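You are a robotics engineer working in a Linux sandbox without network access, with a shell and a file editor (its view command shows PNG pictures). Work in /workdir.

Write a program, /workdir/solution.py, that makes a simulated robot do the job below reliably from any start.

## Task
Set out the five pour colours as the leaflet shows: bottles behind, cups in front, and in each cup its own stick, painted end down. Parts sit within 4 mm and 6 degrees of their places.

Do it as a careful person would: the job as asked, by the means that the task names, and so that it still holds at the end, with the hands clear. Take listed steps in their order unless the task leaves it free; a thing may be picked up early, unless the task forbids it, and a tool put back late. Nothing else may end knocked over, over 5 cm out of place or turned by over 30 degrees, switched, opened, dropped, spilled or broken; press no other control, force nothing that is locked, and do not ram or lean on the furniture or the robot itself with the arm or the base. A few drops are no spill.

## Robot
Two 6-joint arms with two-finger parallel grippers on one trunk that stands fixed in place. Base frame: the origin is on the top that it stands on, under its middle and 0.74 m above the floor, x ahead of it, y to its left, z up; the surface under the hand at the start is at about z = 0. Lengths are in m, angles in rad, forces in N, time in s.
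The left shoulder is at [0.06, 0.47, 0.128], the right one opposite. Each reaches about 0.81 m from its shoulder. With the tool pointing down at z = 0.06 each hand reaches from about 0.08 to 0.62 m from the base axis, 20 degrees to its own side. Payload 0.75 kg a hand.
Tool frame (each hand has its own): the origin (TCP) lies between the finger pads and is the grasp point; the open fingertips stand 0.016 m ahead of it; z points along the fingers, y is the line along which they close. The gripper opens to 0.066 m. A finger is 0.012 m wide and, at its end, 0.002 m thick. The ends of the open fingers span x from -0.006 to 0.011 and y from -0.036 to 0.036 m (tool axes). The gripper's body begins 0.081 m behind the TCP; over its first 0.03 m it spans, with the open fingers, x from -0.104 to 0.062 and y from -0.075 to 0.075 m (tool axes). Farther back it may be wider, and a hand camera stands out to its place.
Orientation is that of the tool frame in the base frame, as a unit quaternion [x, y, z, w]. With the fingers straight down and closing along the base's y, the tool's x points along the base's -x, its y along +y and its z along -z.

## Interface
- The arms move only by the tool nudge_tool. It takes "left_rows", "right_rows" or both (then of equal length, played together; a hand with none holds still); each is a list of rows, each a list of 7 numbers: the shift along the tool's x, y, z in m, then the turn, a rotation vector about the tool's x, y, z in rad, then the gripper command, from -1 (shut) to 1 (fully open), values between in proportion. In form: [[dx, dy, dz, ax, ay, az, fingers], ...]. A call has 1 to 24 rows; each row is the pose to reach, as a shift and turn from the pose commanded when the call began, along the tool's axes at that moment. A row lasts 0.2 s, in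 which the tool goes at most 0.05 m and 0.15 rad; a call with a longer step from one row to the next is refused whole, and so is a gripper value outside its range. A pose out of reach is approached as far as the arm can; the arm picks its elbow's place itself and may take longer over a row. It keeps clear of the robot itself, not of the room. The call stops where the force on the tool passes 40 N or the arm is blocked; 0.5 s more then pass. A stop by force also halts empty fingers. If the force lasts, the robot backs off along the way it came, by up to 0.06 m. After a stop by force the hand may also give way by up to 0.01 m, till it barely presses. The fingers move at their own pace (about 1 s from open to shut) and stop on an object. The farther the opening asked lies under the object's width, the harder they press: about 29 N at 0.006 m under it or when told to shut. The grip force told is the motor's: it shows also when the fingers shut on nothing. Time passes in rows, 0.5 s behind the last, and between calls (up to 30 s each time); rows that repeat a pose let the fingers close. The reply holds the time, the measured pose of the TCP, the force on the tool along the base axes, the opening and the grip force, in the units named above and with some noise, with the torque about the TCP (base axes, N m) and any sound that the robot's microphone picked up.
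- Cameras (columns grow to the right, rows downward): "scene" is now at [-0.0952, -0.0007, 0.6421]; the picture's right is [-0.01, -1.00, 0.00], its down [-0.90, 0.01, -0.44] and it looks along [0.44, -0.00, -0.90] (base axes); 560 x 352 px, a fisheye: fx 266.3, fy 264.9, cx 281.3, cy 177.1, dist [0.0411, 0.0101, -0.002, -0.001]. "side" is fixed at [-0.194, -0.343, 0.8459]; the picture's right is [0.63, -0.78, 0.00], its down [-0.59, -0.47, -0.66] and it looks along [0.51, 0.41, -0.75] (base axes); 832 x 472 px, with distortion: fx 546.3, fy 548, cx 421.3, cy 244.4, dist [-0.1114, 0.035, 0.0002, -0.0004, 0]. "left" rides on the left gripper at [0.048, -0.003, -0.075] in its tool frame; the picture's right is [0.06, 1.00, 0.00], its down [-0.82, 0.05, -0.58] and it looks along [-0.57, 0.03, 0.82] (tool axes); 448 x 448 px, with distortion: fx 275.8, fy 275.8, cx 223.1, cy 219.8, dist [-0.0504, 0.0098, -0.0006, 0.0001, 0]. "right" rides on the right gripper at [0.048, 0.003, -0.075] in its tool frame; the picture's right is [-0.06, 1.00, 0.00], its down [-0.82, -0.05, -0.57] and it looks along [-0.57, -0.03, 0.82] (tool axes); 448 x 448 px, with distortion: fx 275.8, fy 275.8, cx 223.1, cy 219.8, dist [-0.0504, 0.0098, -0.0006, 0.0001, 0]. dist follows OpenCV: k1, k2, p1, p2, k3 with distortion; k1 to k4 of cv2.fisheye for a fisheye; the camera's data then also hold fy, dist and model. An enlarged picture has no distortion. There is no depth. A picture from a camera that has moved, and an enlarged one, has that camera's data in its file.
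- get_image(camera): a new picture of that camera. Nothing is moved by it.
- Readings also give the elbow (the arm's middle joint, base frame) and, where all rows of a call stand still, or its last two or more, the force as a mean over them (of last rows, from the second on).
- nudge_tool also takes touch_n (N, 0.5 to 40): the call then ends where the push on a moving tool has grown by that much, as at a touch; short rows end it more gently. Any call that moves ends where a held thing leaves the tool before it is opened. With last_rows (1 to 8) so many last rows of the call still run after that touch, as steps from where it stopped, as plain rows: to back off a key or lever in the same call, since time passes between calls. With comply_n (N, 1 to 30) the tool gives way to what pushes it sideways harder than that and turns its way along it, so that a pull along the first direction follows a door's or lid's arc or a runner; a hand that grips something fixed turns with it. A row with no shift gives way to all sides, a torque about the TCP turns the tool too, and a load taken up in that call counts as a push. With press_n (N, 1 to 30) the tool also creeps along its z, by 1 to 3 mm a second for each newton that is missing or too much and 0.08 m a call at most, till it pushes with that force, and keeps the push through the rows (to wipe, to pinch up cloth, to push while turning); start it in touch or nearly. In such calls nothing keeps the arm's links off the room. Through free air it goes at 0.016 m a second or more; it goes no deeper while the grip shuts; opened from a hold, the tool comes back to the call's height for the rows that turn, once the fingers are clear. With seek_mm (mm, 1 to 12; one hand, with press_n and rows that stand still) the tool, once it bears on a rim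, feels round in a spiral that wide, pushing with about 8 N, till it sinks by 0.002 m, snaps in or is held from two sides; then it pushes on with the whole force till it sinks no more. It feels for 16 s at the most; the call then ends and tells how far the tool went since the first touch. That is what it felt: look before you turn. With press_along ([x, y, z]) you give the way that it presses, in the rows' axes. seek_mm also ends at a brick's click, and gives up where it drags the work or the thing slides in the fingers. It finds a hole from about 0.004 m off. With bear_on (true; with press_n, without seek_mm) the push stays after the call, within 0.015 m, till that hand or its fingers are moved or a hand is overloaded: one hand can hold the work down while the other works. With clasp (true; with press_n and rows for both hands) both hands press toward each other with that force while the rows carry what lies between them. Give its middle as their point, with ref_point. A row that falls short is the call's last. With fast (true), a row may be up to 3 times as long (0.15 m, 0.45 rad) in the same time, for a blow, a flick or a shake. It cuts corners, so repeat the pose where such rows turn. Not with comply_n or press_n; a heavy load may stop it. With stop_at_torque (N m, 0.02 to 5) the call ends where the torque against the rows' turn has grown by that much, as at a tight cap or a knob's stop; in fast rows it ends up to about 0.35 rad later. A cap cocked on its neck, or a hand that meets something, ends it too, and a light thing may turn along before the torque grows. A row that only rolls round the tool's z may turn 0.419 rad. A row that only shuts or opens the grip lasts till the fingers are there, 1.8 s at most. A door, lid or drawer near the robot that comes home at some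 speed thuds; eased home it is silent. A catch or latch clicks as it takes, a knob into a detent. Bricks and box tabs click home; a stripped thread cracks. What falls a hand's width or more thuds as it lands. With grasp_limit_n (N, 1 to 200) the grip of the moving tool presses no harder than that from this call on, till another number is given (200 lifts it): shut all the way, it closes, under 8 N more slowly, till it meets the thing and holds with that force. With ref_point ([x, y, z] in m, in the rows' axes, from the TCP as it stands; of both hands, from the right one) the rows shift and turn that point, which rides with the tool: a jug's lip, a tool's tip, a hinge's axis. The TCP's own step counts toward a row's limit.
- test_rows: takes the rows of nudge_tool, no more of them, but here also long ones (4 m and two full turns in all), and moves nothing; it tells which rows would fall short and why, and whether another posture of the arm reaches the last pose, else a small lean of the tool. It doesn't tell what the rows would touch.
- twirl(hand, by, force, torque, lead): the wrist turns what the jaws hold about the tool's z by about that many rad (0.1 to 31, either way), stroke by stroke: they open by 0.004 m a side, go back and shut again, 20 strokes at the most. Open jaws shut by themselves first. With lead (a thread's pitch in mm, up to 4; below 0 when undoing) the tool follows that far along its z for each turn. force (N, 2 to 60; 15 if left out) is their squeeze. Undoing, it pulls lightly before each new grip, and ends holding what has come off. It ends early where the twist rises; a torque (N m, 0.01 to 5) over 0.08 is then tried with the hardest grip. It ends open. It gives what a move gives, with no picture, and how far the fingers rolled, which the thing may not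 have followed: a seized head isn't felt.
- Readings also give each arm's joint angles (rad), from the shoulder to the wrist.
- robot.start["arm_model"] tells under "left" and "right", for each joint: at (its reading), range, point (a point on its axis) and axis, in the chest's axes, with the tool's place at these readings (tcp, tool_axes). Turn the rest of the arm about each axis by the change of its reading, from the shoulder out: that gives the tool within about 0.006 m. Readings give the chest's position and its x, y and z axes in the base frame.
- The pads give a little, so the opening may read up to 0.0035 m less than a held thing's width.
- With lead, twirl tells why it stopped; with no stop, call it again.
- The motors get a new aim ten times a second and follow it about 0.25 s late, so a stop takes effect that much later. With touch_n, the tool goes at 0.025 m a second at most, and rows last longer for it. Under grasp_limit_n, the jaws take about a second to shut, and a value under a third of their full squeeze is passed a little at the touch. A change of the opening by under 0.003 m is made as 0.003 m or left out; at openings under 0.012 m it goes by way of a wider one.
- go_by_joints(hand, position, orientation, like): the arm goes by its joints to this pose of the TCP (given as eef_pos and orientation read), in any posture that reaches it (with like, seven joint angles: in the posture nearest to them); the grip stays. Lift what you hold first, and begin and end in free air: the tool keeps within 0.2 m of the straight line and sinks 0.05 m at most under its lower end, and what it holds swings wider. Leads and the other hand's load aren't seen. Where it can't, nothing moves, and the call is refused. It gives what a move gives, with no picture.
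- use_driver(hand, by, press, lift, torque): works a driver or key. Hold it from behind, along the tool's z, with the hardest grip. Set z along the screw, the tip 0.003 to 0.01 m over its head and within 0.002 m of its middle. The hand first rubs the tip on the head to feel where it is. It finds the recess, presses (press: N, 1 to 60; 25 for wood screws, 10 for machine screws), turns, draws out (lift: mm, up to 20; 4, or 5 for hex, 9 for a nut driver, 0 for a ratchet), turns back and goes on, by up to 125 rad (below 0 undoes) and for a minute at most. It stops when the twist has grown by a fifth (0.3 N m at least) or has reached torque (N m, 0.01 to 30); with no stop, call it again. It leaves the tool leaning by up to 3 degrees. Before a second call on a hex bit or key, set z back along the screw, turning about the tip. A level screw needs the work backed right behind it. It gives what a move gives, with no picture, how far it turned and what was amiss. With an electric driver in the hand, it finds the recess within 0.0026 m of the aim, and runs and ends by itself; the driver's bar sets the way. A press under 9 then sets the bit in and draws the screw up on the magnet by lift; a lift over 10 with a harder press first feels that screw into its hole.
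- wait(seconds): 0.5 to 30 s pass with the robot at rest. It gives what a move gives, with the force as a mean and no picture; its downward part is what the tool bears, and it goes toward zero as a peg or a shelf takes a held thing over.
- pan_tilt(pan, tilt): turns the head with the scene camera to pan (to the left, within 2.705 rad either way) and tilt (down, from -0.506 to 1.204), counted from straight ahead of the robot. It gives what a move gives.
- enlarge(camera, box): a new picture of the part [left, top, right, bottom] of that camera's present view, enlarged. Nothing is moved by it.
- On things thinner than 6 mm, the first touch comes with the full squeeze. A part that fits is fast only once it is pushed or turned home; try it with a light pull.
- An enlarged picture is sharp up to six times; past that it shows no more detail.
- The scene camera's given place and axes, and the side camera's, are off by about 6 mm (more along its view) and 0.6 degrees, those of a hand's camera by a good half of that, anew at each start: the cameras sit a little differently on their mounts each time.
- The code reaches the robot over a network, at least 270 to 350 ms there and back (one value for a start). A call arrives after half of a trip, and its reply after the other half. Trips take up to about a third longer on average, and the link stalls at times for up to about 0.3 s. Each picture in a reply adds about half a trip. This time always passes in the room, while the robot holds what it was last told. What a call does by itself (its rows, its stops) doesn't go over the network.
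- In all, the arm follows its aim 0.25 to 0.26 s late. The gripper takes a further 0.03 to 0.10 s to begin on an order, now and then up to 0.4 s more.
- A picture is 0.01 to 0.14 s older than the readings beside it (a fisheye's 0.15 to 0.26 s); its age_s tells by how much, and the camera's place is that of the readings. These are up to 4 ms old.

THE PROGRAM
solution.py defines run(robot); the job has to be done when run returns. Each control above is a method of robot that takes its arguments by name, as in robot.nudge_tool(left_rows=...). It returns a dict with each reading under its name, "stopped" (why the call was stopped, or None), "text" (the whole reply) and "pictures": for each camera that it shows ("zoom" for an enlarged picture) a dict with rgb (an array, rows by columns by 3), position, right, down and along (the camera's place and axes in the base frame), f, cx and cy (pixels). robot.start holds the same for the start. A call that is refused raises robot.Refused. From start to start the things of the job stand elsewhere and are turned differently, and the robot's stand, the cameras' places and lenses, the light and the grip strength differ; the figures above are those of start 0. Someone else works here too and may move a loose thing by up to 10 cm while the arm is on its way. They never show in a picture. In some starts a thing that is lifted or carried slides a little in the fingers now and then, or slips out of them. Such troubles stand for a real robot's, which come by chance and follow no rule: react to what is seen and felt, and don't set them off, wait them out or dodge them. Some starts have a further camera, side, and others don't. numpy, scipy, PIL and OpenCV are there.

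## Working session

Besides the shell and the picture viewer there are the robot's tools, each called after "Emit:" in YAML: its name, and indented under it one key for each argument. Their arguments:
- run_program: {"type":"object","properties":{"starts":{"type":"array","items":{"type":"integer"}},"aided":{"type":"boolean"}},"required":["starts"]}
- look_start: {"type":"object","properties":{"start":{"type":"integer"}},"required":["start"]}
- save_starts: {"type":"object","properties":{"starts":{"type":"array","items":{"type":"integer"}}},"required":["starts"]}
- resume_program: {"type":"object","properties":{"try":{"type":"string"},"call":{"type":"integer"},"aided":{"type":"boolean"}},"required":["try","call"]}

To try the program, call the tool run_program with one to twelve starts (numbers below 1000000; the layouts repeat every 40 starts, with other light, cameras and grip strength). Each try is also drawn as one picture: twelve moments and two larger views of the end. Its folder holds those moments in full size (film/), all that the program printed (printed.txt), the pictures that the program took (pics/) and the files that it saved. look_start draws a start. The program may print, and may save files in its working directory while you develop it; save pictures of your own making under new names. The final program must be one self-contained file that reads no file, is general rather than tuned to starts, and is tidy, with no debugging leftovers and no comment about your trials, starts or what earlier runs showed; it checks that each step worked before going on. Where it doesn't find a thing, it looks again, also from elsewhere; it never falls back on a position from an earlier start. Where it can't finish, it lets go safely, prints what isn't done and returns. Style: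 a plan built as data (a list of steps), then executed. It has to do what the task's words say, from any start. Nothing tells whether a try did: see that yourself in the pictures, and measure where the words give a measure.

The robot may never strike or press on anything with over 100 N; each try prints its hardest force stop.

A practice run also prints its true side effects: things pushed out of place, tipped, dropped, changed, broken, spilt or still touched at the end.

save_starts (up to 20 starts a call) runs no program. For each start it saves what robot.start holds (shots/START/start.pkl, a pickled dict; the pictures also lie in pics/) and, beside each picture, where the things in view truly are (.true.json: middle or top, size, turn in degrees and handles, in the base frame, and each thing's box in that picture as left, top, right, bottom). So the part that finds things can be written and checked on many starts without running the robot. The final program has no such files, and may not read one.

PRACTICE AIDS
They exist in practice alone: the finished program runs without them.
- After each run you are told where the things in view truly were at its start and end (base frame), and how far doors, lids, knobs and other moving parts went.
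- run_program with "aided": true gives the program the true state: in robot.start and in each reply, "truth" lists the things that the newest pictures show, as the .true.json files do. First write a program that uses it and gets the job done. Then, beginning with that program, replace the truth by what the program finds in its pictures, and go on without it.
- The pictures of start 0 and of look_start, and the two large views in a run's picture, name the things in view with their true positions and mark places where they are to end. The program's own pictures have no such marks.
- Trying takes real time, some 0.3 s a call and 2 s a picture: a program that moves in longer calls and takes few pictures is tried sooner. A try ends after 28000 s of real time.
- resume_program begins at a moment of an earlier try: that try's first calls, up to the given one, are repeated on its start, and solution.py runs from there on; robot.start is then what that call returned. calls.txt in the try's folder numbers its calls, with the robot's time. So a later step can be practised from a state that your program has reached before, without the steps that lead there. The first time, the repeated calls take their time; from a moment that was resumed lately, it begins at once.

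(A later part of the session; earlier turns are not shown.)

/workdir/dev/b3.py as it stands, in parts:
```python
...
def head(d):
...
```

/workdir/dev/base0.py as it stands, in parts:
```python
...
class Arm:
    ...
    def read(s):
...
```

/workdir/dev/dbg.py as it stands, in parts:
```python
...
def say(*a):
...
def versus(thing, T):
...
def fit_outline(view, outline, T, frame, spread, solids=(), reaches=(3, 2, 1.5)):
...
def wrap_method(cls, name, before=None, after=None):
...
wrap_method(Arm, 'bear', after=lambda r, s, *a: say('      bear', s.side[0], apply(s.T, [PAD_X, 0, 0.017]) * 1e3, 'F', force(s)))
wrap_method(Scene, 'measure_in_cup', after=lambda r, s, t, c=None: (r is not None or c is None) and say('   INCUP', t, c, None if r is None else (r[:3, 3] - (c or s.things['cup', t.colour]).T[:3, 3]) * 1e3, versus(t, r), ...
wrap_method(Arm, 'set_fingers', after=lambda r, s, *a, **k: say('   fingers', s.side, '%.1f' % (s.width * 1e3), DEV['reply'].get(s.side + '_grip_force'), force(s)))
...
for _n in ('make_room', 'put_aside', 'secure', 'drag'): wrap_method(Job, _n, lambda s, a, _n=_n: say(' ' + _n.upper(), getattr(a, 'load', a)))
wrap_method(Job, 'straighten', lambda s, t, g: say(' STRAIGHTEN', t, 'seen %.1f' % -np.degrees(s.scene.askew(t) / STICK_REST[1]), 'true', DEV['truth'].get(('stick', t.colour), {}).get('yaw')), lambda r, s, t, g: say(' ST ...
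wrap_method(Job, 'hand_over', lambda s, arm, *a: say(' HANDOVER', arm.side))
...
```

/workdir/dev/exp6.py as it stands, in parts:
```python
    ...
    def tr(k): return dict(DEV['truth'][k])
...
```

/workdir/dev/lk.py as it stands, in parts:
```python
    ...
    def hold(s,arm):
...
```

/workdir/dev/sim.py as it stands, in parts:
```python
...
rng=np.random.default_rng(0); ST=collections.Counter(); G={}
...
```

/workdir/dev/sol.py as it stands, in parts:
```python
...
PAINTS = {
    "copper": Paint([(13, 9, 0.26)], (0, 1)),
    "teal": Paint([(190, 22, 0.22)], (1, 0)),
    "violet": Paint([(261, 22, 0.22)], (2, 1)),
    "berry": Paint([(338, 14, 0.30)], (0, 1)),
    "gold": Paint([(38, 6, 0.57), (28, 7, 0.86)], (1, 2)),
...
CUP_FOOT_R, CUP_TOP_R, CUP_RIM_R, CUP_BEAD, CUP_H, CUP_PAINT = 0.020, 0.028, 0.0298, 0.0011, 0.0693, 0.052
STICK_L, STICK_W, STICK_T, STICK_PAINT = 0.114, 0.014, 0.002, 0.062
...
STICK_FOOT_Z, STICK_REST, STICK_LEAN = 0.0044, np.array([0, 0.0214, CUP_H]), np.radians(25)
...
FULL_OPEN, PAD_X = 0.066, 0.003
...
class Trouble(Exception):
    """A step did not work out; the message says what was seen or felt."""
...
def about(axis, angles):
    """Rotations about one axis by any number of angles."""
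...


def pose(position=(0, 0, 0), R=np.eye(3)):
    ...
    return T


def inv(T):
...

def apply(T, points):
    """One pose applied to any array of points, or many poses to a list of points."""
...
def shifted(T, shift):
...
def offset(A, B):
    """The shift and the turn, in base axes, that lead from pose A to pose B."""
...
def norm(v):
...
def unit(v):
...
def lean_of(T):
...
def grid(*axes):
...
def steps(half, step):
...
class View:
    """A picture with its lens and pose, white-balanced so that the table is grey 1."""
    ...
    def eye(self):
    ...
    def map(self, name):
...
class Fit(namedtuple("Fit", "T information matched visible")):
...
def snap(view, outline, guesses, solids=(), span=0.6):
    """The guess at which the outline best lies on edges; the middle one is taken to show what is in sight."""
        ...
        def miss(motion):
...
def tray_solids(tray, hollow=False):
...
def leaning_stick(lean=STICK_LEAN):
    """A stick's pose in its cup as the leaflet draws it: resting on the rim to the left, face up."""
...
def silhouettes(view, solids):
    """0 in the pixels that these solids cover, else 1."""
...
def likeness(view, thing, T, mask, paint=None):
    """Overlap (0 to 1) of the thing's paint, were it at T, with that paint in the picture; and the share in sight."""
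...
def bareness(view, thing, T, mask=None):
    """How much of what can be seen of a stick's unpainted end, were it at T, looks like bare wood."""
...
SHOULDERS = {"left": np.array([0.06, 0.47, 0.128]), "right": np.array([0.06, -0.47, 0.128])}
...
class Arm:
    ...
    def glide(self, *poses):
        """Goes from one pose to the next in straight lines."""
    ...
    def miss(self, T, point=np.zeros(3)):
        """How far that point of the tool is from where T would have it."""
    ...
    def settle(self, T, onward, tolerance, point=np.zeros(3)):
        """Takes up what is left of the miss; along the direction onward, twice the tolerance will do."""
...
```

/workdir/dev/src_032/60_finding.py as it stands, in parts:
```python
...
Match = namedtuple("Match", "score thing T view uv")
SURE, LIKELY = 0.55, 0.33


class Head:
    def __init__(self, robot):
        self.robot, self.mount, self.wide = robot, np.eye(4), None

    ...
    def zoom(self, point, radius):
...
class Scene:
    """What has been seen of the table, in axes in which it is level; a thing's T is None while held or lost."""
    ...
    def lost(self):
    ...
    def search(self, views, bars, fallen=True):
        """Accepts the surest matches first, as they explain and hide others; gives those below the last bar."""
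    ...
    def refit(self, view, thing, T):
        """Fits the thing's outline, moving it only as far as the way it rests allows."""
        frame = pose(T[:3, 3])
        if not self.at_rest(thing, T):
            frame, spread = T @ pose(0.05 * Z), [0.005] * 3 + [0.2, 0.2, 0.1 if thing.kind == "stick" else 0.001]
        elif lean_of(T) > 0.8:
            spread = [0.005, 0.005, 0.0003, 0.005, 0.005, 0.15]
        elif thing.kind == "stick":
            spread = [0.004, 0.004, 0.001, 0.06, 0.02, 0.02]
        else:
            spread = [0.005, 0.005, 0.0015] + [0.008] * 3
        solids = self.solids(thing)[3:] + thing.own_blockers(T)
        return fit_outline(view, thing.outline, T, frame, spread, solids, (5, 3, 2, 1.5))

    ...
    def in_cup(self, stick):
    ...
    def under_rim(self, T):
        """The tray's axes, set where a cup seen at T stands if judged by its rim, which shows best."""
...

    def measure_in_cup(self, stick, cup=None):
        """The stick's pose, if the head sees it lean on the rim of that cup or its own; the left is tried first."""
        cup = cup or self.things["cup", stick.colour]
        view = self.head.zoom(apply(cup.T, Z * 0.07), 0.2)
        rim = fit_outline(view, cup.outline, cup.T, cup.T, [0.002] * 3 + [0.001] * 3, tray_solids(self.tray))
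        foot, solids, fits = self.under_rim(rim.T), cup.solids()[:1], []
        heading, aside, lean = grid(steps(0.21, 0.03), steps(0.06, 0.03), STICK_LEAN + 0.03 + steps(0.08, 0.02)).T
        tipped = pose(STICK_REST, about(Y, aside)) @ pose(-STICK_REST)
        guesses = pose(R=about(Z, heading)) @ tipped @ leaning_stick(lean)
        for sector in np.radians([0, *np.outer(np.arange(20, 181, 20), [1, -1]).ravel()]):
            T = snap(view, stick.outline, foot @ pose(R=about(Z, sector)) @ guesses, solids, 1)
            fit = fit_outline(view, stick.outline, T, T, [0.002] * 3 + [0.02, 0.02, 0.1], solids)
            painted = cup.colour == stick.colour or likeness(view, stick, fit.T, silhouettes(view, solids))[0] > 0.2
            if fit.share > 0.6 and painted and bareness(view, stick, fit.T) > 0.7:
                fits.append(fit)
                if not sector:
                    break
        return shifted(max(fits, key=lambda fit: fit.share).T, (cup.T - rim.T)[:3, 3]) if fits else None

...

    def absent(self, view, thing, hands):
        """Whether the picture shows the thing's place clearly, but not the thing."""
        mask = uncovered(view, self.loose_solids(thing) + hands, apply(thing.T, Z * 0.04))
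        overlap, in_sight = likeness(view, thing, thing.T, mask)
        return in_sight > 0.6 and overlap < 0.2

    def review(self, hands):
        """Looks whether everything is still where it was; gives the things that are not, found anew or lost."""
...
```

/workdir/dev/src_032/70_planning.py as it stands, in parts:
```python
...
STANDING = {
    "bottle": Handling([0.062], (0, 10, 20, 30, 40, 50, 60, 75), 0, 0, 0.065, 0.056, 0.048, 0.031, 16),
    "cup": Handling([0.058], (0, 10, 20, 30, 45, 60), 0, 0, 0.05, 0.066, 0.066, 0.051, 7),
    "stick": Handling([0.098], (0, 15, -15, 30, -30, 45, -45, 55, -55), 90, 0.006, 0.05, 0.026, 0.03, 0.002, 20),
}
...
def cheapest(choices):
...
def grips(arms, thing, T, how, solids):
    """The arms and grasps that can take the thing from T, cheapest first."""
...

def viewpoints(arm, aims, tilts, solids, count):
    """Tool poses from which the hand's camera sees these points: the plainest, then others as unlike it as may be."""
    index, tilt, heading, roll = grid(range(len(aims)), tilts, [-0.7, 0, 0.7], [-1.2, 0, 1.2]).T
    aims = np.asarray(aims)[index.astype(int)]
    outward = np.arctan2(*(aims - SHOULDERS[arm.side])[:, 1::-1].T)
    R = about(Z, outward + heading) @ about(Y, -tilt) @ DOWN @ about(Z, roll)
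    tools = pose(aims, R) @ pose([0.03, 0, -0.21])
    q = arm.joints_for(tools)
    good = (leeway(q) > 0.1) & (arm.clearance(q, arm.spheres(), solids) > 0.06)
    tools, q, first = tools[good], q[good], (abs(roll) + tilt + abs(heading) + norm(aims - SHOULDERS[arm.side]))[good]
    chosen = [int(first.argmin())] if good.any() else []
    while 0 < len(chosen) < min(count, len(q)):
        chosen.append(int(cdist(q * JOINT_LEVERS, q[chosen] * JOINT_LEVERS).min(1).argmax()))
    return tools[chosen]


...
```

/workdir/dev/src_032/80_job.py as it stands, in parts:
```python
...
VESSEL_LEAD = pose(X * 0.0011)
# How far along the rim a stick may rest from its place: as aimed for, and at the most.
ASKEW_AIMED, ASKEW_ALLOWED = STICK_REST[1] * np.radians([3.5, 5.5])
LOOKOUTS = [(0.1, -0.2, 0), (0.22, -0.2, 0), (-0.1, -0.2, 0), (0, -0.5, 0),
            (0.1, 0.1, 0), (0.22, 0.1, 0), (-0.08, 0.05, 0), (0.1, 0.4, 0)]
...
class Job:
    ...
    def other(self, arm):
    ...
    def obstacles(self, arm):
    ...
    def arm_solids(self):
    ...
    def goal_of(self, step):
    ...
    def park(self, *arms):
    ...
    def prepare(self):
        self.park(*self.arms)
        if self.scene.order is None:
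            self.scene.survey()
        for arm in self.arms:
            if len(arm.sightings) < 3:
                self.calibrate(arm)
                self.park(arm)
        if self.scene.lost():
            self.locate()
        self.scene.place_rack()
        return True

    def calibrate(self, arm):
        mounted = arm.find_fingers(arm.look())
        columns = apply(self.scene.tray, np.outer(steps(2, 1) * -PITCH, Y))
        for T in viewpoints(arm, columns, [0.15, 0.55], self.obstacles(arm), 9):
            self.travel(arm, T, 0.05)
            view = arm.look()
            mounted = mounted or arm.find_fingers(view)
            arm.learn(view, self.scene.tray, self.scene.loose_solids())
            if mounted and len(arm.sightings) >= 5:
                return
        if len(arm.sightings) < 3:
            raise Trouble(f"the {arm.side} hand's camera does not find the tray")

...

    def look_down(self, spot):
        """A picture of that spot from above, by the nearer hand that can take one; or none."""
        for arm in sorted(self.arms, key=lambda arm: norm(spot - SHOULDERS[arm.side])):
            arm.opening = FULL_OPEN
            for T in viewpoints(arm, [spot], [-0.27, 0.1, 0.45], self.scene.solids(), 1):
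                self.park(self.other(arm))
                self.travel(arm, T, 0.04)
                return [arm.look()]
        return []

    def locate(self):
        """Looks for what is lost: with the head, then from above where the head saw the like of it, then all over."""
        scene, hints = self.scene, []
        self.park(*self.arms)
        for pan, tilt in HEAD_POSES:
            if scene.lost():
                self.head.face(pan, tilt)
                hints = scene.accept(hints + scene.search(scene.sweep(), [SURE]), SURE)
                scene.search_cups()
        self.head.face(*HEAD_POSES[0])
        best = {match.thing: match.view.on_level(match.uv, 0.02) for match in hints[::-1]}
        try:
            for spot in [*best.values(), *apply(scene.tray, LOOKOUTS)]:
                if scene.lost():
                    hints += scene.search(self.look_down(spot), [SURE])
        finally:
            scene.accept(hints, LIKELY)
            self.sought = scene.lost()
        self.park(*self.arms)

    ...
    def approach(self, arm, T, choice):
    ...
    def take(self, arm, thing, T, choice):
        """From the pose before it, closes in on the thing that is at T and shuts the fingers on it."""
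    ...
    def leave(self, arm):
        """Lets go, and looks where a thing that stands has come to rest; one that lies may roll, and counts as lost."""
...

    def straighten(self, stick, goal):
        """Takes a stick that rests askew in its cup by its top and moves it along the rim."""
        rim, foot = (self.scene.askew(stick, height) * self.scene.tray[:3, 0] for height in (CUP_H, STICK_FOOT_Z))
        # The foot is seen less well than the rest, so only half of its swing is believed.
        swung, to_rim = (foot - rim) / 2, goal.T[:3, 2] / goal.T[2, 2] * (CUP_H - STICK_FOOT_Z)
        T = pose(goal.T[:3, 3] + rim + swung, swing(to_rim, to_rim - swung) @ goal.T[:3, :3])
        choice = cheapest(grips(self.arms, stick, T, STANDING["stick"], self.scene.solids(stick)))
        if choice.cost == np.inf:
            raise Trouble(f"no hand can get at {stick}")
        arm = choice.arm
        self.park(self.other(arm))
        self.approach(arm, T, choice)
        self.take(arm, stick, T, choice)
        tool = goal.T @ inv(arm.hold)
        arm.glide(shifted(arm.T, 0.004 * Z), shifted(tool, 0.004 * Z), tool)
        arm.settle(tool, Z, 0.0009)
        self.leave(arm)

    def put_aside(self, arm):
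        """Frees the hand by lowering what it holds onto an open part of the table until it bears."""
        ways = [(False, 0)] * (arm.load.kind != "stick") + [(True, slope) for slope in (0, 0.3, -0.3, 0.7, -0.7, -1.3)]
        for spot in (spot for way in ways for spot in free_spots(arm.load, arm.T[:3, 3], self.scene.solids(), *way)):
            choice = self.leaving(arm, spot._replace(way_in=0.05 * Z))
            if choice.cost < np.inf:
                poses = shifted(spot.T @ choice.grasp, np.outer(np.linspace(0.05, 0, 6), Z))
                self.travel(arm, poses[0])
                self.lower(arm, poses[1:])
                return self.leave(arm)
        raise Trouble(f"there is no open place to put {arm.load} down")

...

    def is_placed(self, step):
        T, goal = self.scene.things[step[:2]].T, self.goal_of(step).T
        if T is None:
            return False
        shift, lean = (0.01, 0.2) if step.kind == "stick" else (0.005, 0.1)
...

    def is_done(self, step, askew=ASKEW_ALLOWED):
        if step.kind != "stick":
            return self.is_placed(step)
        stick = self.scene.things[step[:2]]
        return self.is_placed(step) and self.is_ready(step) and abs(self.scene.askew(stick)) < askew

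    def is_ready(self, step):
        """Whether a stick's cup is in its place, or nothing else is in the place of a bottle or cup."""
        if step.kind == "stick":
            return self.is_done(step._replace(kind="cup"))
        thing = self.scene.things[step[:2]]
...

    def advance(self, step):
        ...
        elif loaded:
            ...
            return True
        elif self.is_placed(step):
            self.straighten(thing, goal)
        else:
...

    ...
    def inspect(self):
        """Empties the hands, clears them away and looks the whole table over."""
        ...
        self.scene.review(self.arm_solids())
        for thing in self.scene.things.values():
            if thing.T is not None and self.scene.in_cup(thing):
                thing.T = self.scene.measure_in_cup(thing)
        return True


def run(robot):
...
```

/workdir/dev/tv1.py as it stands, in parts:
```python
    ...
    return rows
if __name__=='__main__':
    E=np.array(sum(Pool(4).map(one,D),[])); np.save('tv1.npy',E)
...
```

View /workdir/dev/m.png

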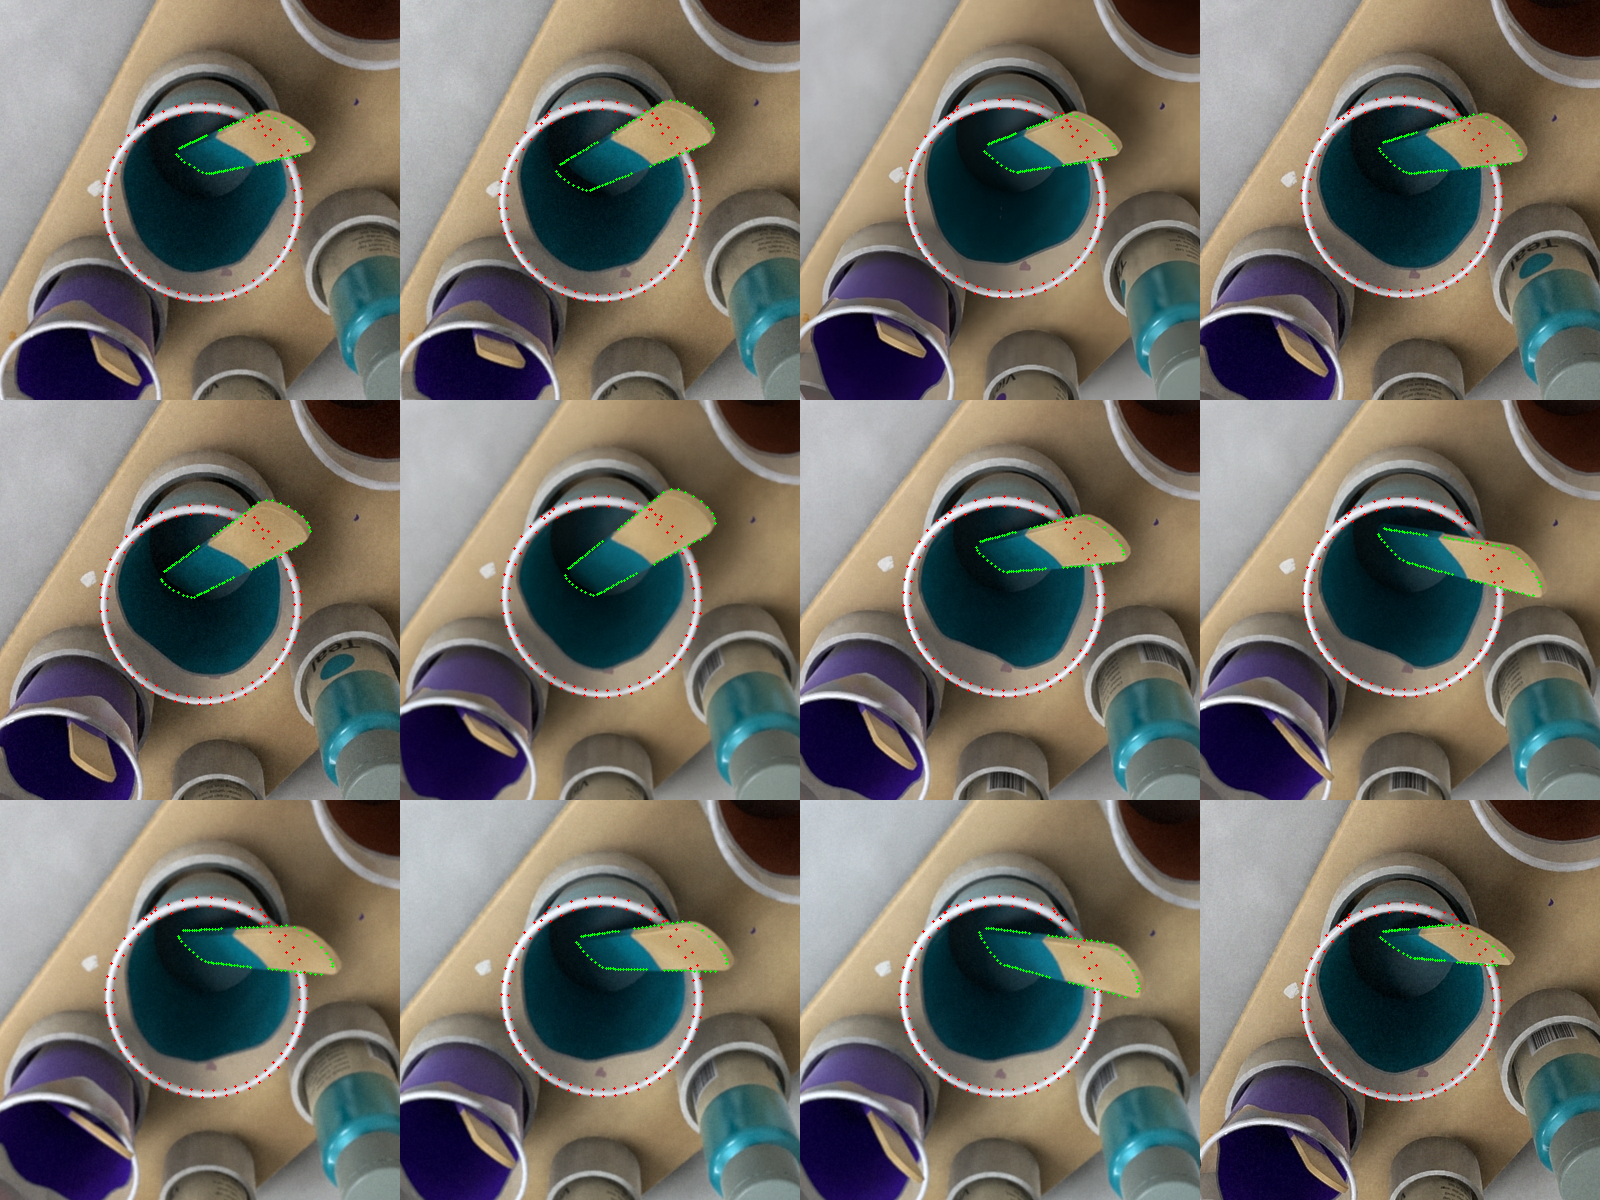

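```bash
cd /workdir/dev; python3 - <<'E'
def edit(p,pairs):
    s=open(p).read()
    for a,b in pairs:
        assert s.count(a)==1,a
        s=s.replace(a,b)
    open(p,'w').write(s)
s=open('src/60_finding.py').read()
a=s.index('    def measure_in_cup('); b=s.index('    def absent(')
s=s[:a]+'''    def measure_in_cup(self, view, stick, cup):
        """The stick's pose, if the picture shows it leaning on the rim of that cup; the left is tried first."""
        shifts, rings = grid(steps(0.004, 0.0005), steps(0.004, 0.0005), [0]), tray_solids(self.tray)
        T = snap(view, cup.outline, shifted(cup.T, shifts), rings, 1)
        rim = fit_outline(view, cup.outline, T, T, [0.002, 0.002, 0.0003] + [0.001] * 3, rings)
        foot, solids, fits = self.under_rim(rim.T), cup.solids()[:1], []
        heading, aside, lean = grid(steps(0.21, 0.03), steps(0.06, 0.02), STICK_LEAN + steps(0.14, 0.02)).T
        tipped = pose(STICK_REST, about(Y, aside)) @ pose(-STICK_REST)
        guesses = pose(R=about(Z, heading)) @ tipped @ leaning_stick(lean)
        for sector in np.radians([0, *np.outer(np.arange(20, 181, 20), [1, -1]).ravel()]):
            facing = foot @ pose(R=about(Z, sector))
            T = snap(view, stick.outline, facing @ guesses, solids, 1)
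            fit = fit_outline(view, stick.outline, T, facing @ pose(STICK_PIVOT), RESTING_SPREAD, solids)
            painted = cup.colour == stick.colour or likeness(view, stick, fit.T, silhouettes(view, solids))[0] > 0.2
            if fit.share > 0.6 and painted and bareness(view, stick, fit.T) > 0.7:
                fits.append(fit)
                if not sector:
                    break
        return shifted(max(fits, key=lambda fit: fit.share).T, (cup.T - rim.T)[:3, 3]) if fits else None

    def askew(self, stick):
        """How far a stick is from resting in its cup as the leaflet draws it, as a share of what is allowed."""
        drawn, middle = self.under_rim(self.things["cup", stick.colour].T) @ leaning_stick(), pose(Z * STICK_L / 2)
        gap = offset(drawn @ middle, stick.T @ middle)
        return max(norm(gap[:3]) / STICK_SHIFT, norm(gap[3:]) / STICK_TURN)

    def search_cups(self):
        for stick, colour in itertools.product(self.lost(), PAINTS):
            cup = self.things["cup", colour]
            if stick.kind == "stick" and stick.T is None and cup.T is not None and lean_of(cup.T) < 0.2:
                stick.T = self.measure_in_cup(self.head.zoom(apply(cup.T, Z * CUP_H), 0.2), stick, cup)

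'''+s[b:]
s=s.replace('''SURE, LIKELY = 0.55, 0.33
''','''SURE, LIKELY = 0.55, 0.33
# A stick that rests on a cup's floor and rim can swing about this point, and can hardly shift otherwise.
STICK_PIVOT, RESTING_SPREAD = (0, -0.009, 0.083), [0.0005, 0.0002, 0.0002, 0.03, 0.03, 0.05]
# How far a stick may be shifted and turned in its cup; the rest of the task's 4 mm is left for the cup.
STICK_SHIFT, STICK_TURN = 0.003, np.radians(6)
''')
open('src/60_finding.py','w').write(s)
edit('src/70_planning.py',[('def viewpoints(arm, aims, tilts, solids, count):','def viewpoints(arm, aims, tilts, reach, solids, count):'),('pose([0.03, 0, -0.21])','pose([0.03, 0, -reach])')])
s=open('src/80_job.py').read()
a=s.index('    def straighten('); b=s.index('    def put_aside(')
s=s[:a]+'''    def rest_stick(self, arm, T):
        """Brings the stick's foot right to where the tool pose T has it, without pressing it down, and lets go."""
        foot = arm.hold[:3, 3]
        arm.settle(shifted(T, Z * max(-arm.miss(T, foot)[2], 0)), Z, 0.001, foot)
        self.leave(arm)

    def straighten(self, stick, goal):
        """Takes a stick that rests askew in its cup by its top and sets it right."""
        choice = cheapest(grips(self.arms, stick, stick.T, STANDING["stick"], self.scene.solids(stick)))
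        if choice.cost == np.inf:
            raise Trouble(f"no hand can get at {stick}")
        arm = choice.arm
        self.park(self.other(arm))
        self.approach(arm, stick.T, choice)
        self.take(arm, stick, stick.T, choice)
        T = goal.T @ inv(arm.hold)
        arm.glide(shifted(arm.T, 0.004 * Z), shifted(T, 0.004 * Z), T)
        self.rest_stick(arm, T)

'''+s[b:]
a=s.index('    def is_placed('); b=s.index('    def is_ready(')
s=s[:a]+'''    def is_done(self, step, askew=ASKEW_ALLOWED):
        thing = self.scene.things[step[:2]]
        if thing.T is None:
            return False
        if step.kind == "stick":
            return self.is_ready(step) and self.scene.askew(thing) < askew
        return norm(apply(thing.T, 0.05 * Z) - apply(self.goal_of(step).T, 0.05 * Z)) < 0.005 and lean_of(thing.T) < 0.1

'''+s[b:]
open('src/80_job.py','w').write(s)
edit('src/80_job.py',[
('''# How far along the rim a stick may rest from its place: as aimed for, and at the most.
ASKEW_AIMED, ASKEW_ALLOWED = STICK_REST[1] * np.radians([3.5, 5.5])
''','''# How far askew a stick may be in its cup: as aimed for, at the most, and to be set right without taking it out.
ASKEW_AIMED, ASKEW_ALLOWED, ASKEW_MENDABLE = 0.67, 0.92, 3.5
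'''),
('viewpoints(arm, columns, [0.15, 0.55], self.obstacles(arm), 9)','viewpoints(arm, columns, [0.15, 0.55], 0.21, self.obstacles(arm), 9)'),
('''    def look_down(self, spot):
        """A picture of that spot from above, by the nearer hand that can take one; or none."""
        for arm in sorted(self.arms, key=lambda arm: norm(spot - SHOULDERS[arm.side])):
            arm.opening = FULL_OPEN
            for T in viewpoints(arm, [spot], [-0.27, 0.1, 0.45], self.scene.solids(), 1):
''','''    def look_down(self, spot, arms, tilts, reach):
        """A picture of that spot from above, by the first of these hands that can take one; or none."""
        for arm in arms:
            arm.opening = FULL_OPEN
            for T in viewpoints(arm, [spot], tilts, reach, self.scene.solids(), 1):
'''),
('''    def locate(self):
''','''    def look_in_cup(self, stick):
        """Finds how a stick rests in its cup. The left hand looks down along it, which shows that best."""
        cup = self.scene.things["cup", stick.colour]
        views = self.look_down(apply(cup.T, Z * CUP_H), self.arms, [0, 0.25], 0.13)
        stick.T = self.scene.measure_in_cup(views[0], stick, cup) if views else None
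        if stick.T is None:
            self.park(*self.arms)
            self.scene.search_cups()

    def locate(self):
'''),
('''                    hints += scene.search(self.look_down(spot), [SURE])
''','''                    arms = sorted(self.arms, key=lambda arm: norm(spot - SHOULDERS[arm.side]))
                    hints += scene.search(self.look_down(spot, arms, [-0.27, 0.1, 0.45], 0.21), [SURE])
'''),
('''            self.park(*self.arms)
            thing.T = self.scene.measure_in_cup(thing)

''','''            thing.T = T
            self.look_in_cup(thing)

'''),
('''        if thing.kind == "stick":
            arm.settle(shifted(T, Z * max(-arm.miss(T, foot)[2], 0)), goal.way_in, 0.001, foot)
        self.leave(arm)
''','''        if thing.kind == "stick":
            self.rest_stick(arm, T)
        else:
            self.leave(arm)
'''),
('        elif self.is_placed(step):\n','        elif self.is_done(step, ASKEW_MENDABLE):\n'),
('''        self.park(*self.arms)
        self.scene.review(self.arm_solids())
        for thing in self.scene.things.values():
            if thing.T is not None and self.scene.in_cup(thing):
                thing.T = self.scene.measure_in_cup(thing)
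''','''        for thing in self.scene.things.values():
            if thing.T is not None and self.scene.in_cup(thing):
                self.look_in_cup(thing)
        self.park(*self.arms)
        self.scene.review(self.arm_solids())
'''),
])
edit('dbg.py',[
("""wrap_method(Scene, 'measure_in_cup', after=lambda r, s, t, c=None: (r is not None or c is None) and say('   INCUP', t, c, None if r is None else (r[:3, 3] - (c or s.things['cup', t.colour]).T[:3, 3]) * 1e3, versus(t, r), DEV['truth'].get(('stick', t.colour), {}).get('yaw')))""",
"""def _ic(r, s, view, t, c):
    if r is None: return (t.colour == c.colour) and say('   INCUP', t, 'NONE', 'head' if view.eye[2] > 0.5 else 'hand')
    g = offset(s.under_rim(c.T) @ leaning_stick() @ pose(Z * STICK_L / 2), r @ pose(Z * STICK_L / 2)); L = inv(s.tray) @ r; tr = DEV['truth'].get(('stick', t.colour), {})
    say('   INCUP', t, c.colour, 'head' if view.eye[2] > 0.5 else 'hand', g[:3] * 1e3, np.degrees(g[3:]), 'askew %.2f' % max(norm(g[:3]) / STICK_SHIFT, norm(g[3:]) / STICK_TURN), versus(t, r), 'yaw %.1f/%s' % (np.degrees(np.arctan2(-L[1, 1], -L[0, 1])), (tr['yaw'] + 90) % 180 - 90 if tr else None))
wrap_method(Scene, 'measure_in_cup', after=_ic)"""),
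])
s=open('dbg.py').read()
a=s.index("wrap_method(Job, 'straighten'"); b=s.index("\n",a)
s=s[:a]+"wrap_method(Job, 'straighten', lambda s, t, g: say(' STRAIGHTEN', t))"+s[b:]
open('dbg.py','w').write(s)
E
python3 build.py; python3 lint.py; cat sim.py; cat > tv4.py <<'E'
from tv1 import *
def one(r):
    t=r['truth']['stick',r['c']]; tc=r['truth']['cup',r['c']]; v=r['views'][2]
    view=View(v['picture'],v['T'],v['white']); sc=Scene(None); sc.tray=r['tray']; cup,stick=sc.things['cup',r['c']],sc.things['stick',r['c']]; cup.T=r['cup']
    t0=time.time(); stick.T=T=sc.measure_in_cup(view,stick,cup); yaw=(t['yaw']+90)%180-90
    if T is None: print('NONE',r['run'],r['n'],r['c'],v['side'],yaw,t['tilt']); return None
    L=inv(sc.under_rim(cup.T))@T
    return [v['side']=='left',list(PAINTS).index(r['c']),r['n'],yaw,t['tilt'],np.degrees(np.arctan2(-L[1,1],-L[0,1]))-yaw,np.degrees(lean_of(L))-t['tilt'],*((apply(L,Z*STICK_L/2)-Z*0.035-np.array(t['centre'])+tc['centre'])*1e3),sc.askew(stick),bareness(view,stick,T),time.time()-t0]
if __name__=='__main__':
    E=np.array([x for x in Pool(2).map(one,D) if x]); np.set_printoptions(precision=2)
    for left in (1,0):
        for i,c in enumerate(PAINTS):
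            e=E[(E[:,0]==left)&(E[:,1]==i)]
            if len(e): print(left,c[:4],len(e),e[:,5:10].mean(0),e[:,5:10].std(0),abs(e[:,5:7]).max(0),'bare',e[:,11].min().round(2),'t',e[:,12].max().round(1))
    print(E[E[:,2]==0][:,[0,1,3,4,5,6,10]])
E
python3 tv4.py
```

```text
unused top run
# kinematic dry run of the whole job on the saved layouts: sim.py first last [seed]
from off import *
import collections,traceback
rng=np.random.default_rng(0); ST=collections.Counter(); G={}
def follow(s,path):
    path=np.array(path); job=G['job']; s.width=s.opening or s.width
    if G.get('check',1):
        o=job.other(s); sol_=job.scene.solids(G.get('skip'))+o.solids()+(o.load.solids(o.T@o.hold) if o.load and o.load is not G.get('skip') else [])
        gap=s.clearance(path,hand_spheres(max(s.opening,s.width)),sol_).min()
        if gap<-0.002 and 'D' in os.environ: print(s.clearance(path,hand_spheres(max(s.opening,s.width)),sol_)*1e3, s.opening,s.width)
        if gap<-0.002: G['log'].append('GAP %.0f %s %s'%(gap*1e3,G['what'],'/'.join(f.name for f in traceback.extract_stack()[-4:-1])))
    G['way']+=norm(np.diff(np.r_[[s.q],path],axis=0)*JOINT_LEVERS).sum()
    if s.load: G['top']=max(G['top'],apply(s.pose_at(path)@s.hold,[[0,0,0]])[:,0,2].max())
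    s.q=path[-1]+rng.normal(size=6)*.001
Arm.follow=follow; Arm.look=lambda s:None; Arm.learn=lambda s,*a:True
def fingers(s,o,**k): s.opening=o; s.width=o or G['width']; s.empty=False
Arm.set_fingers=fingers
_take=Job.take
def take(s,arm,thing,T,c):
    G['width']=c.how.width; G['skip']=thing; _take(s,arm,thing,T,c); G['skip']=None
Job.take=take
Job.look_at_load=lambda s,a,v=None:True
Scene.review=lambda s,h:[]; Scene.measure=lambda s,v,t,T,r:T
Scene.measure_in_cup=lambda s,t,c=None:pose(s.things['cup',t.colour].T[:3,3])@leaning_stick()
def recover(s):
    for a in s.arms: a.mishaps.append(a.q)
Job.recover=recover
def locate(s):
    for t in s.scene.lost(): t.T=G['T0'][t.kind,t.colour]
Job.locate=locate
_route=sol.route
def route(*a):
    t=time.time()
    try: r=_route(*a); ST['stops%d'%len(r)]+=1; return r
    finally: G['rt'].append(time.time()-t)
sol.route=route
_t=Trouble.__init__
def ti(s,*a): _t(s,*a); G['log'].append('T:'+a[0]+' @'+G['what'])
Trouble.__init__=ti
sol.print=lambda *a:None
for n in('hand_over','put_aside'):
    def w(n=n,f=getattr(Job,n)):
        def g(s,*a): G['log'].append(n[:4]+':'+G['what']); return f(s,*a)
        return g
    setattr(Job,n,w())
_pick=Job.pick
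def pick(s,t,c): G['picks'].append('%s%s%d(%.1f)'%(c.arm.side[0],t.kind[0],tilt(c.grasp),c.cost)); _pick(s,t,c)
Job.pick=pick
_place=Job.place
def place(s,a,g,grasp): G['picks'].append('>%s%.1f'%('_' if lean_of(g.T)>.8 else '^' if g.T[2,3]<.008 else '',s.leaving(a,g).cost)); _place(s,a,g,grasp)
Job.place=place
_rel=Job.release
def rel(s,a): G['T0'][a.load.kind,a.load.colour]=settle_(a.load,a.T@a.hold); _rel(s,a)
Job.release=rel
def settle_(t,T):
    if lean_of(T)<.65: return T
    L=t.lying()[-1 if t.kind=='stick' and abs(T[2,1])>.98 else 0]; return pose(T[:3,3]*[1,1,0],about(Z,np.arctan2(T[1,2],T[0,2])))@L
def make(i,seed=0):
    global rng
    rng=np.random.default_rng(i*100+seed)
    sc,arms,shift=world(i); job=Job.__new__(Job); job.scene,job.arms,job.sought=sc,arms,[]; job.robot=type("R",(),dict(Refused=KeyError))
    job.head=sc.head=type('H',(),dict(zoom=lambda *a:None))()
    for a in arms:
        T=a.T; a.faults=rng.normal(size=18)*FAULT_SPREAD*np.r_[[.5]*9,[.9]*3,[.5]*6]; a.q=a.joints_for(T)
    G.update(job=job,log=[],rt=[],way=0,top=0,picks=[],what='',T0={k:t.T for k,t in sc.things.items()},skip=None); return job,shift
if __name__=='__main__':
  for i in range(int(sys.argv[1]),int(sys.argv[2])):
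    job,shift=make(i,int(sys.argv[3]) if len(sys.argv)>3 else 0); t0=time.time(); plan=[s for s in make_plan(job.scene) if job.scene.things[s[:2]].T is not None and (s.kind!='stick' or job.scene.things['cup',s.colour].T is not None)]
    job.sought=job.scene.lost()
    for st in plan: G['what']=st.colour[:3]+st.kind[0]; job.carry_out(st)
    print(i,'%.2f'%shift,'undone',[s.colour+s.kind for s in plan if not job.is_done(s)],'t %.0f route %.0f max %.1f way %.1f top %.2f'%(time.time()-t0,sum(G['rt']),max(G['rt']),G['way'],G['top']),' '.join(G['picks']) if 'V' in os.environ else len(G['picks']),G['log'],flush=True)
  print(ST)
1 copp 24 [-0.05  0.96 -0.7  -1.11 -0.44] [0.88 1.05 0.61 0.6  0.58] [1.82 2.26] bare 0.96 t 0.1
1 teal 24 [-0.73  1.6  -1.07 -1.44 -0.82] [0.85 0.57 0.6  0.63 0.41] [2.7  2.75] bare 0.91 t 0.1
1 viol 24 [-0.18  1.67 -0.84 -1.49 -0.71] [0.86 0.58 0.55 0.67 0.4 ] [1.58 2.46] bare 0.83 t 0.1
1 berr 18 [-0.18  1.42 -0.46 -1.21 -0.8 ] [1.17 0.6  0.47 0.66 0.41] [2.48 3.04] bare 0.65 t 0.2
0 berr 6 [-0.94 -5.73 -0.08  1.81  2.35] [1.08 2.44 0.37 1.1  0.77] [2.24 8.75] bare 0.96 t 0.1
0 gold 24 [-0.31 -4.51  0.14  1.16  1.95] [1.12 2.83 0.45 1.17 1.12] [2.66 9.63] bare 0.96 t 0.2
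[[ 1.    0.    0.   25.   -0.18  1.34  0.34]
 [ 1.    1.    2.   25.   -0.33  1.87  0.61]
 [ 1.    2.   -1.   25.    0.37  1.68  0.44]
 [ 0.    3.    1.   25.   -2.24 -3.95  1.04]
 [ 0.    4.    2.   24.   -0.28  0.2   0.36]
 [ 1.    0.   -2.   24.    0.36  1.78  0.3 ]
 [ 1.    1.    3.   26.   -0.99  2.2   0.92]
 [ 1.    2.    0.   26.    1.03  1.4   0.66]
 [ 1.    3.    2.   25.   -0.51  1.22  0.35]
 [ 0.    4.    0.   31.   -0.26 -4.98  0.42]
 [ 1.    0.    0.   25.    0.49  1.71  0.43]
 [ 1.    1.   -2.   25.   -0.23  1.29  0.43]
 [ 1.    2.    0.   25.   -0.19  1.99  0.48]
 [ 1.    3.   -2.   26.    1.75  1.93  0.72]
 [ 0.    4.   -3.   31.    1.56 -5.26  0.44]
 [ 1.    0.   -2.   25.   -0.23  1.57  0.54]
 [ 1.    1.   -2.   25.    0.54  1.12  0.33]
 [ 1.    2.    2.   26.   -0.21  1.11  0.49]
 [ 1.    3.   -1.   25.    0.38  0.61  0.3 ]
 [ 0.    4.    0.   26.   -1.65 -6.91  1.31]
 [ 1.    0.   -1.   25.    0.68  0.38  0.12]
 [ 1.    1.    3.   26.   -1.39  1.69  0.8 ]
 [ 1.    2.    0.   25.    0.75  0.89  0.41]
 [ 1.    3.   -1.   26.    0.16  1.14  0.55]
 [ 0.    4.   -2.   25.   -0.48 -3.38  1.13]
 [ 1.    0.    2.   24.   -1.3   0.28  0.27]
 [ 1.    1.    2.   26.   -1.35  1.06  0.53]
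 [ 1.    2.    1.   25.   -0.51  0.23  0.14]
 [ 1.    3.   -2.   25.   -0.57  1.24  0.55]
 [ 0.    4.    0.   25.    0.42 -5.01  1.11]
 [ 1.    0.   -3.   25.   -0.25  1.23  0.58]
 [ 1.    1.    1.   25.   -0.76  0.97  0.31]
 [ 1.    2.    2.   25.   -0.81  0.93  0.54]
 [ 1.    3.    1.   26.    0.6   0.95  0.53]
 [ 0.    4.   -2.   26.   -0.29 -5.91  1.26]
 [ 1.    0.    0.   25.   -0.63  2.05  0.42]
 [ 1.    1.   -1.   25.   -0.31  2.09  0.48]
 [ 1.    2.   -2.   25.    0.17  1.64  0.41]
 [ 0.    3.   -2.   26.    0.9  -8.75  1.61]
 [ 0.    4.   -3.   25.   -0.77 -0.56  1.08]]
```

```bash
cd /workdir/dev; python3 - <<'E'
p='src/60_finding.py'; s=open(p).read()
a='''        foot, solids, fits = self.under_rim(rim.T), cup.solids()[:1], []
'''
b='''        # The stick's foot shows only to an eye that looks steeply into the cup.
        solids = [] if unit(view.eye - apply(cup.T, Z * CUP_H))[2] > 0.87 else cup.solids()[:1]
        foot, fits = self.under_rim(rim.T), []
'''
assert a in s; open(p,'w').write(s.replace(a,b))
E
python3 build.py; python3 tv4.py; python3 -c "
import numpy as np
for y in (0,0.1,0.3):
    d=np.array([-0.095-0.26,y,0.642-0.081]); print(d[2]/np.linalg.norm(d))"
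```

```text
1 copp 24 [-0.11  0.   -0.36 -0.35 -0.09] [0.91 0.31 0.41 0.43 0.34] [1.92 0.66] bare 0.96 t 0.2
1 teal 24 [-0.69  0.17 -0.43 -0.26 -0.27] [0.88 0.34 0.52 0.45 0.33] [2.23 0.96] bare 0.96 t 0.1
1 viol 24 [-0.37  0.22 -0.19 -0.22 -0.17] [0.85 0.38 0.42 0.4  0.31] [2.05 0.91] bare 0.91 t 0.1
1 berr 18 [-0.17 -0.01 -0.02  0.06 -0.21] [0.89 0.32 0.42 0.41 0.27] [2.18 0.51] bare 0.71 t 0.1
0 berr 6 [-1.19  0.19 -0.24 -0.73 -0.01] [1.11 0.4  0.32 0.37 0.5 ] [2.59 0.75] bare 0.96 t 0.1
0 gold 24 [-0.28 -0.39  0.   -0.6   0.37] [1.31 1.33 0.49 0.67 0.67] [2.89 5.02] bare 0.96 t 0.1
[[ 1.    0.    0.   25.   -0.49  0.    0.2 ]
 [ 1.    1.    2.   25.   -0.39  0.28  0.28]
 [ 1.    2.   -1.   25.   -0.44  0.53  0.56]
 [ 0.    3.    1.   25.   -2.59  0.45  0.5 ]
 [ 0.    4.    2.   24.   -0.34 -0.19  0.41]
 [ 1.    0.   -2.   24.    0.63  0.25  0.36]
 [ 1.    1.    3.   26.   -1.33  0.17  0.34]
 [ 1.    2.    0.   26.    0.55  0.    0.29]
 [ 1.    3.    2.   25.   -0.23  0.1   0.34]
 [ 0.    4.    0.   31.   -0.04 -0.73  1.13]
 [ 1.    0.    0.   25.    0.25  0.14  0.21]
 [ 1.    1.   -2.   25.   -0.1  -0.05  0.39]
 [ 1.    2.    0.   25.   -0.97  0.62  0.41]
 [ 1.    3.   -2.   26.    0.79  0.1   0.49]
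 [ 0.    4.   -3.   31.    1.86 -5.02  0.43]
 [ 1.    0.   -2.   25.   -0.25  0.17  0.56]
 [ 1.    1.   -2.   25.    0.32 -0.05  0.39]
 [ 1.    2.    2.   26.   -0.14  0.05  0.37]
 [ 1.    3.   -1.   25.    0.52 -0.37  0.47]
 [ 0.    4.    0.   26.   -2.26 -0.65  0.53]
 [ 1.    0.   -1.   25.   -0.2  -0.46  0.29]
 [ 1.    1.    3.   26.   -1.35  0.34  0.42]
 [ 1.    2.    0.   25.    0.73 -0.1   0.33]
 [ 1.    3.   -1.   26.   -0.17 -0.27  0.49]
 [ 0.    4.   -2.   25.   -1.05 -0.53  0.71]
 [ 1.    0.    2.   24.   -1.41  0.26  0.23]
 [ 1.    1.    2.   26.   -1.48  0.09  0.24]
 [ 1.    2.    1.   25.   -0.11 -0.34  0.25]
 [ 1.    3.   -2.   25.   -0.13  0.35  0.49]
 [ 0.    4.    0.   25.   -0.27 -0.41  0.3 ]
 [ 1.    0.   -3.   25.    0.59 -0.22  0.42]
 [ 1.    1.    1.   25.   -1.14 -0.33  0.25]
 [ 1.    2.    2.   25.   -0.88 -0.3   0.4 ]
 [ 1.    3.    1.   26.    0.42 -0.4   0.27]
 [ 0.    4.   -2.   26.   -0.18 -1.47  0.61]
 [ 1.    0.    0.   25.   -0.93  0.38  0.3 ]
 [ 1.    1.   -1.   25.   -0.64  0.31  0.28]
 [ 1.    2.   -2.   25.    0.09  0.25  0.38]
 [ 0.    3.   -2.   26.    0.42  0.08  0.42]
 [ 0.    4.   -3.   25.   -0.51  2.79  1.1 ]]
0.8450232756410594
0.8355970932523775
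0.7700510127583211
```

```bash
cd /workdir/dev; sed -i 's/\[2\] > 0.87 else/[2] > 0.89 else/' src/60_finding.py; sed -i 's/self.arms, \[0, 0.25\], 0.13)/self.arms, [-0.08, 0.05], 0.13)/' src/80_job.py; python3 build.py; python3 - <<'E'
s=open('sim.py').read()
s=s.replace("Scene.measure_in_cup=lambda s,t,c=None:pose(s.things['cup',t.colour].T[:3,3])@leaning_stick()",
"""def mic(s,v,t,c):
    a=G['job'].arms[0]; d=(a.T@pose([0.048,0,-0.075]))[:3,3]-apply(c.T,Z*CUP_H)
    if 'E' in os.environ: print(t,d*1e3,unit(d)[2].round(2))
    bad=rng.random()<float(os.environ.get('P',0))
    return pose(c.T[:3,3],about(Z,bad*rng.uniform(-.25,.25)))@leaning_stick(STICK_LEAN+bad*rng.uniform(-.1,.11))
Scene.measure_in_cup=mic""")
s=s.replace("for n in('hand_over','put_aside'):","for n in('hand_over','put_aside','straighten'):")
s=s.replace("    print(i,'%.2f'%shift","    G['what']='insp'; job.inspect()\n    print(i,'%.2f'%shift")
open('sim.py','w').write(s)
E
(E=1 P=0.4 timeout 560 python3 sim.py 0 3 1 > s1.txt 2>&1 &) ; E=1 P=0.4 timeout 560 python3 sim.py 32 35 1 > s2.txt 2>&1; sleep 10; cat s1.txt s2.txt | cut -c1-220
```

```text
the teal stick [-39.2  47.1 210.2] 0.96
the teal stick [-38.9  47.3 210.9] 0.96
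the violet stick [-32.3  52.  210.8] 0.96
the copper stick [-48.2  38.1 210.2] 0.96
the copper stick [-47.9  37.8 210.3] 0.96
the gold stick [-23.8  56.5 210. ] 0.96
the berry stick [-27.1  55.2 211.2] 0.96
the berry stick [-27.4  54.5 210. ] 0.96
the copper stick [-47.7  38.3 210.6] 0.96
the teal stick [-39.4  47.2 210.4] 0.96
the violet stick [-32.5  52.2 210.5] 0.96
the berry stick [-27.5  54.6 210.3] 0.96
the gold stick [-23.8  56.9 210.9] 0.96
0 0.00 undone ['tealstick', 'berrystick'] t 36 route 26 max 4.3 way 47.8 top 0.17 34 ['stra:teas', 'hand:vios', 'stra:cops', 'stra:bers']
the teal stick [-39.4  47.2 210.3] 0.96
the teal stick [-39.3  47.2 210.3] 0.96
the teal stick [-39.5  47.1 210.7] 0.96
the teal stick [-39.3  46.9 210.8] 0.96
the teal stick [-39.5  47.5 210. ] 0.96
the violet stick [-32.8  51.7 211.1] 0.96
the copper stick [-47.9  38.4 210.8] 0.96
the copper stick [-47.7  38.4 210.8] 0.96
the gold stick [-23.5  56.6 211.4] 0.96
the gold stick [-23.   56.6 209.6] 0.96
the berry stick [-27.   55.6 211. ] 0.96
the berry stick [-27.3  55.1 210.5] 0.96
the berry stick [-27.8  54.8 209.8] 0.96
the copper stick [-48.3  38.5 210.3] 0.96
the teal stick [-39.5  47.2 210.8] 0.96
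the violet stick [-32.8  52.3 211.1] 0.96
the berry stick [-27.5  54.6 210.5] 0.96
the gold stick [-23.1  56.9 210.9] 0.96
1 0.00 undone [] t 39 route 28 max 9.6 way 51.7 top 0.17 34 ['stra:teas', 'stra:teas', 'stra:teas', 'stra:teas', 'hand:vios', 'stra:cops', 'stra:gols', 'stra:bers', 'stra:bers']
the teal stick [-30.4  53.5 210.3] 0.96
the teal stick [-31.   53.1 210.8] 0.96
the violet stick [-25.8  55.4 210.8] 0.96
the copper stick [-37.3  48.8 210.8] 0.96
the copper stick [-37.5  48.5 210.2] 0.96
the gold stick [-58.7 625.8 273.8] 0.4
the gold stick [-58.3 625.5 273.6] 0.4
the berry stick [-33.1  81.9 200.8] 0.92
the copper stick [-37.3  48.4 210. ] 0.96
the teal stick [-30.9  53.  210.2] 0.96
the violet stick [-26.3  54.9 209.7] 0.96
the berry stick [-33.   81.9 200.9] 0.92
the gold stick [-58.7 625.9 274. ] 0.4
2 -0.10 undone ['tealstick', 'violetstick', 'goldstick', 'berrystick'] t 48 route 35 max 6.0 way 52.8 top 0.17 34 ['stra:teas', 'hand:vios', 'hand:cops', 'stra:cops', 'stra:gols']
Counter({'stops2': 96, 'stops3': 63, 'stops4': 35, 'stops5': 9, 'stops6': 1})
the teal stick [-39.9  46.8 210.9] 0.96
the teal stick [-39.4  47.3 209.9] 0.96
the violet stick [-32.3  52.5 211.4] 0.96
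the violet stick [-32.4  52.1 210.3] 0.96
the copper stick [-48.1  38.2 210.8] 0.96
the gold stick [-22.9  56.9 210.4] 0.96
the berry stick [-27.   54.9 210.9] 0.96
the berry stick [-27.5  54.9 211.3] 0.96
the berry stick [-27.7  55.1 211.4] 0.96
the copper stick [-47.7  38.2 210.4] 0.96
the teal stick [-39.7  47.1 210.9] 0.96
the violet stick [-32.4  52.2 210.6] 0.96
the berry stick [-27.4  55.2 210.8] 0.96
the gold stick [-23.5  56.3 209.8] 0.96
32 0.00 undone ['violetstick', 'goldstick'] t 41 route 29 max 5.8 way 48.8 top 0.18 34 ['stra:teas', 'hand:vios', 'stra:vios', 'stra:bers', 'stra:bers']
the teal stick [-34.3  50.8 210.6] 0.96
the teal stick [-34.9  50.6 210.8] 0.96
the teal stick [-35.2  50.4 210.7] 0.96
the teal stick [-35.4  50.9 210.9] 0.96
the teal stick [-34.7  50.7 210.6] 0.96
the violet stick [-29.   53.8 210. ] 0.96
the copper stick [-42.2  44.3 211.1] 0.96
the copper stick [-42.4  44.3 210.2] 0.96
the copper stick [-42.1  44.3 209.9] 0.96
the gold stick [-30.7  82.5 199.9] 0.92
the berry stick [-24.5  56.7 211. ] 0.96
the copper stick [-42.   44.1 210.9] 0.96
the teal stick [-34.9  50.7 210.9] 0.96
the violet stick [-29.3  54.1 210.9] 0.96
the berry stick [-24.8  55.9 210.2] 0.96
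the gold stick [-31.4  82.5 201.4] 0.92
33 -0.05 undone ['goldstick'] t 44 route 31 max 6.0 way 52.0 top 0.17 34 ['stra:teas', 'stra:teas', 'stra:teas', 'stra:teas', 'hand:vios', 'hand:cops', 'stra:cops', 'stra:cops']
the teal stick [-31.   52.6 210.4] 0.96
the teal stick [-30.4  53.2 210.6] 0.96
the teal stick [-31.2  53.  210.7] 0.96
the teal stick [-31.2  52.5 210. ] 0.96
the violet stick [-26.5  55.6 210.7] 0.96
the violet stick [-25.7  55.4 210.6] 0.96
the copper stick [-37.3  48.2 210.6] 0.96
the gold stick [-56.5 624.1 273.9] 0.4
the berry stick [-32.7  81.9 201.3] 0.92
the copper stick [-37.6  48.9 210.8] 0.96
the teal stick [-31.3  52.5 210.6] 0.96
the violet stick [-26.2  55.8 210.3] 0.96
the berry stick [-32.6  81.8 200.1] 0.92
the gold stick [-57.  624.2 274.3] 0.4
34 -0.10 undone ['copperstick'] t 46 route 34 max 5.5 way 50.6 top 0.21 34 ['stra:teas', 'stra:teas', 'stra:teas', 'hand:vios', 'stra:vios', 'hand:cops']
Counter({'stops2': 89, 'stops3': 71, 'stops4': 40, 'stops5': 5, 'stops6': 1})
```

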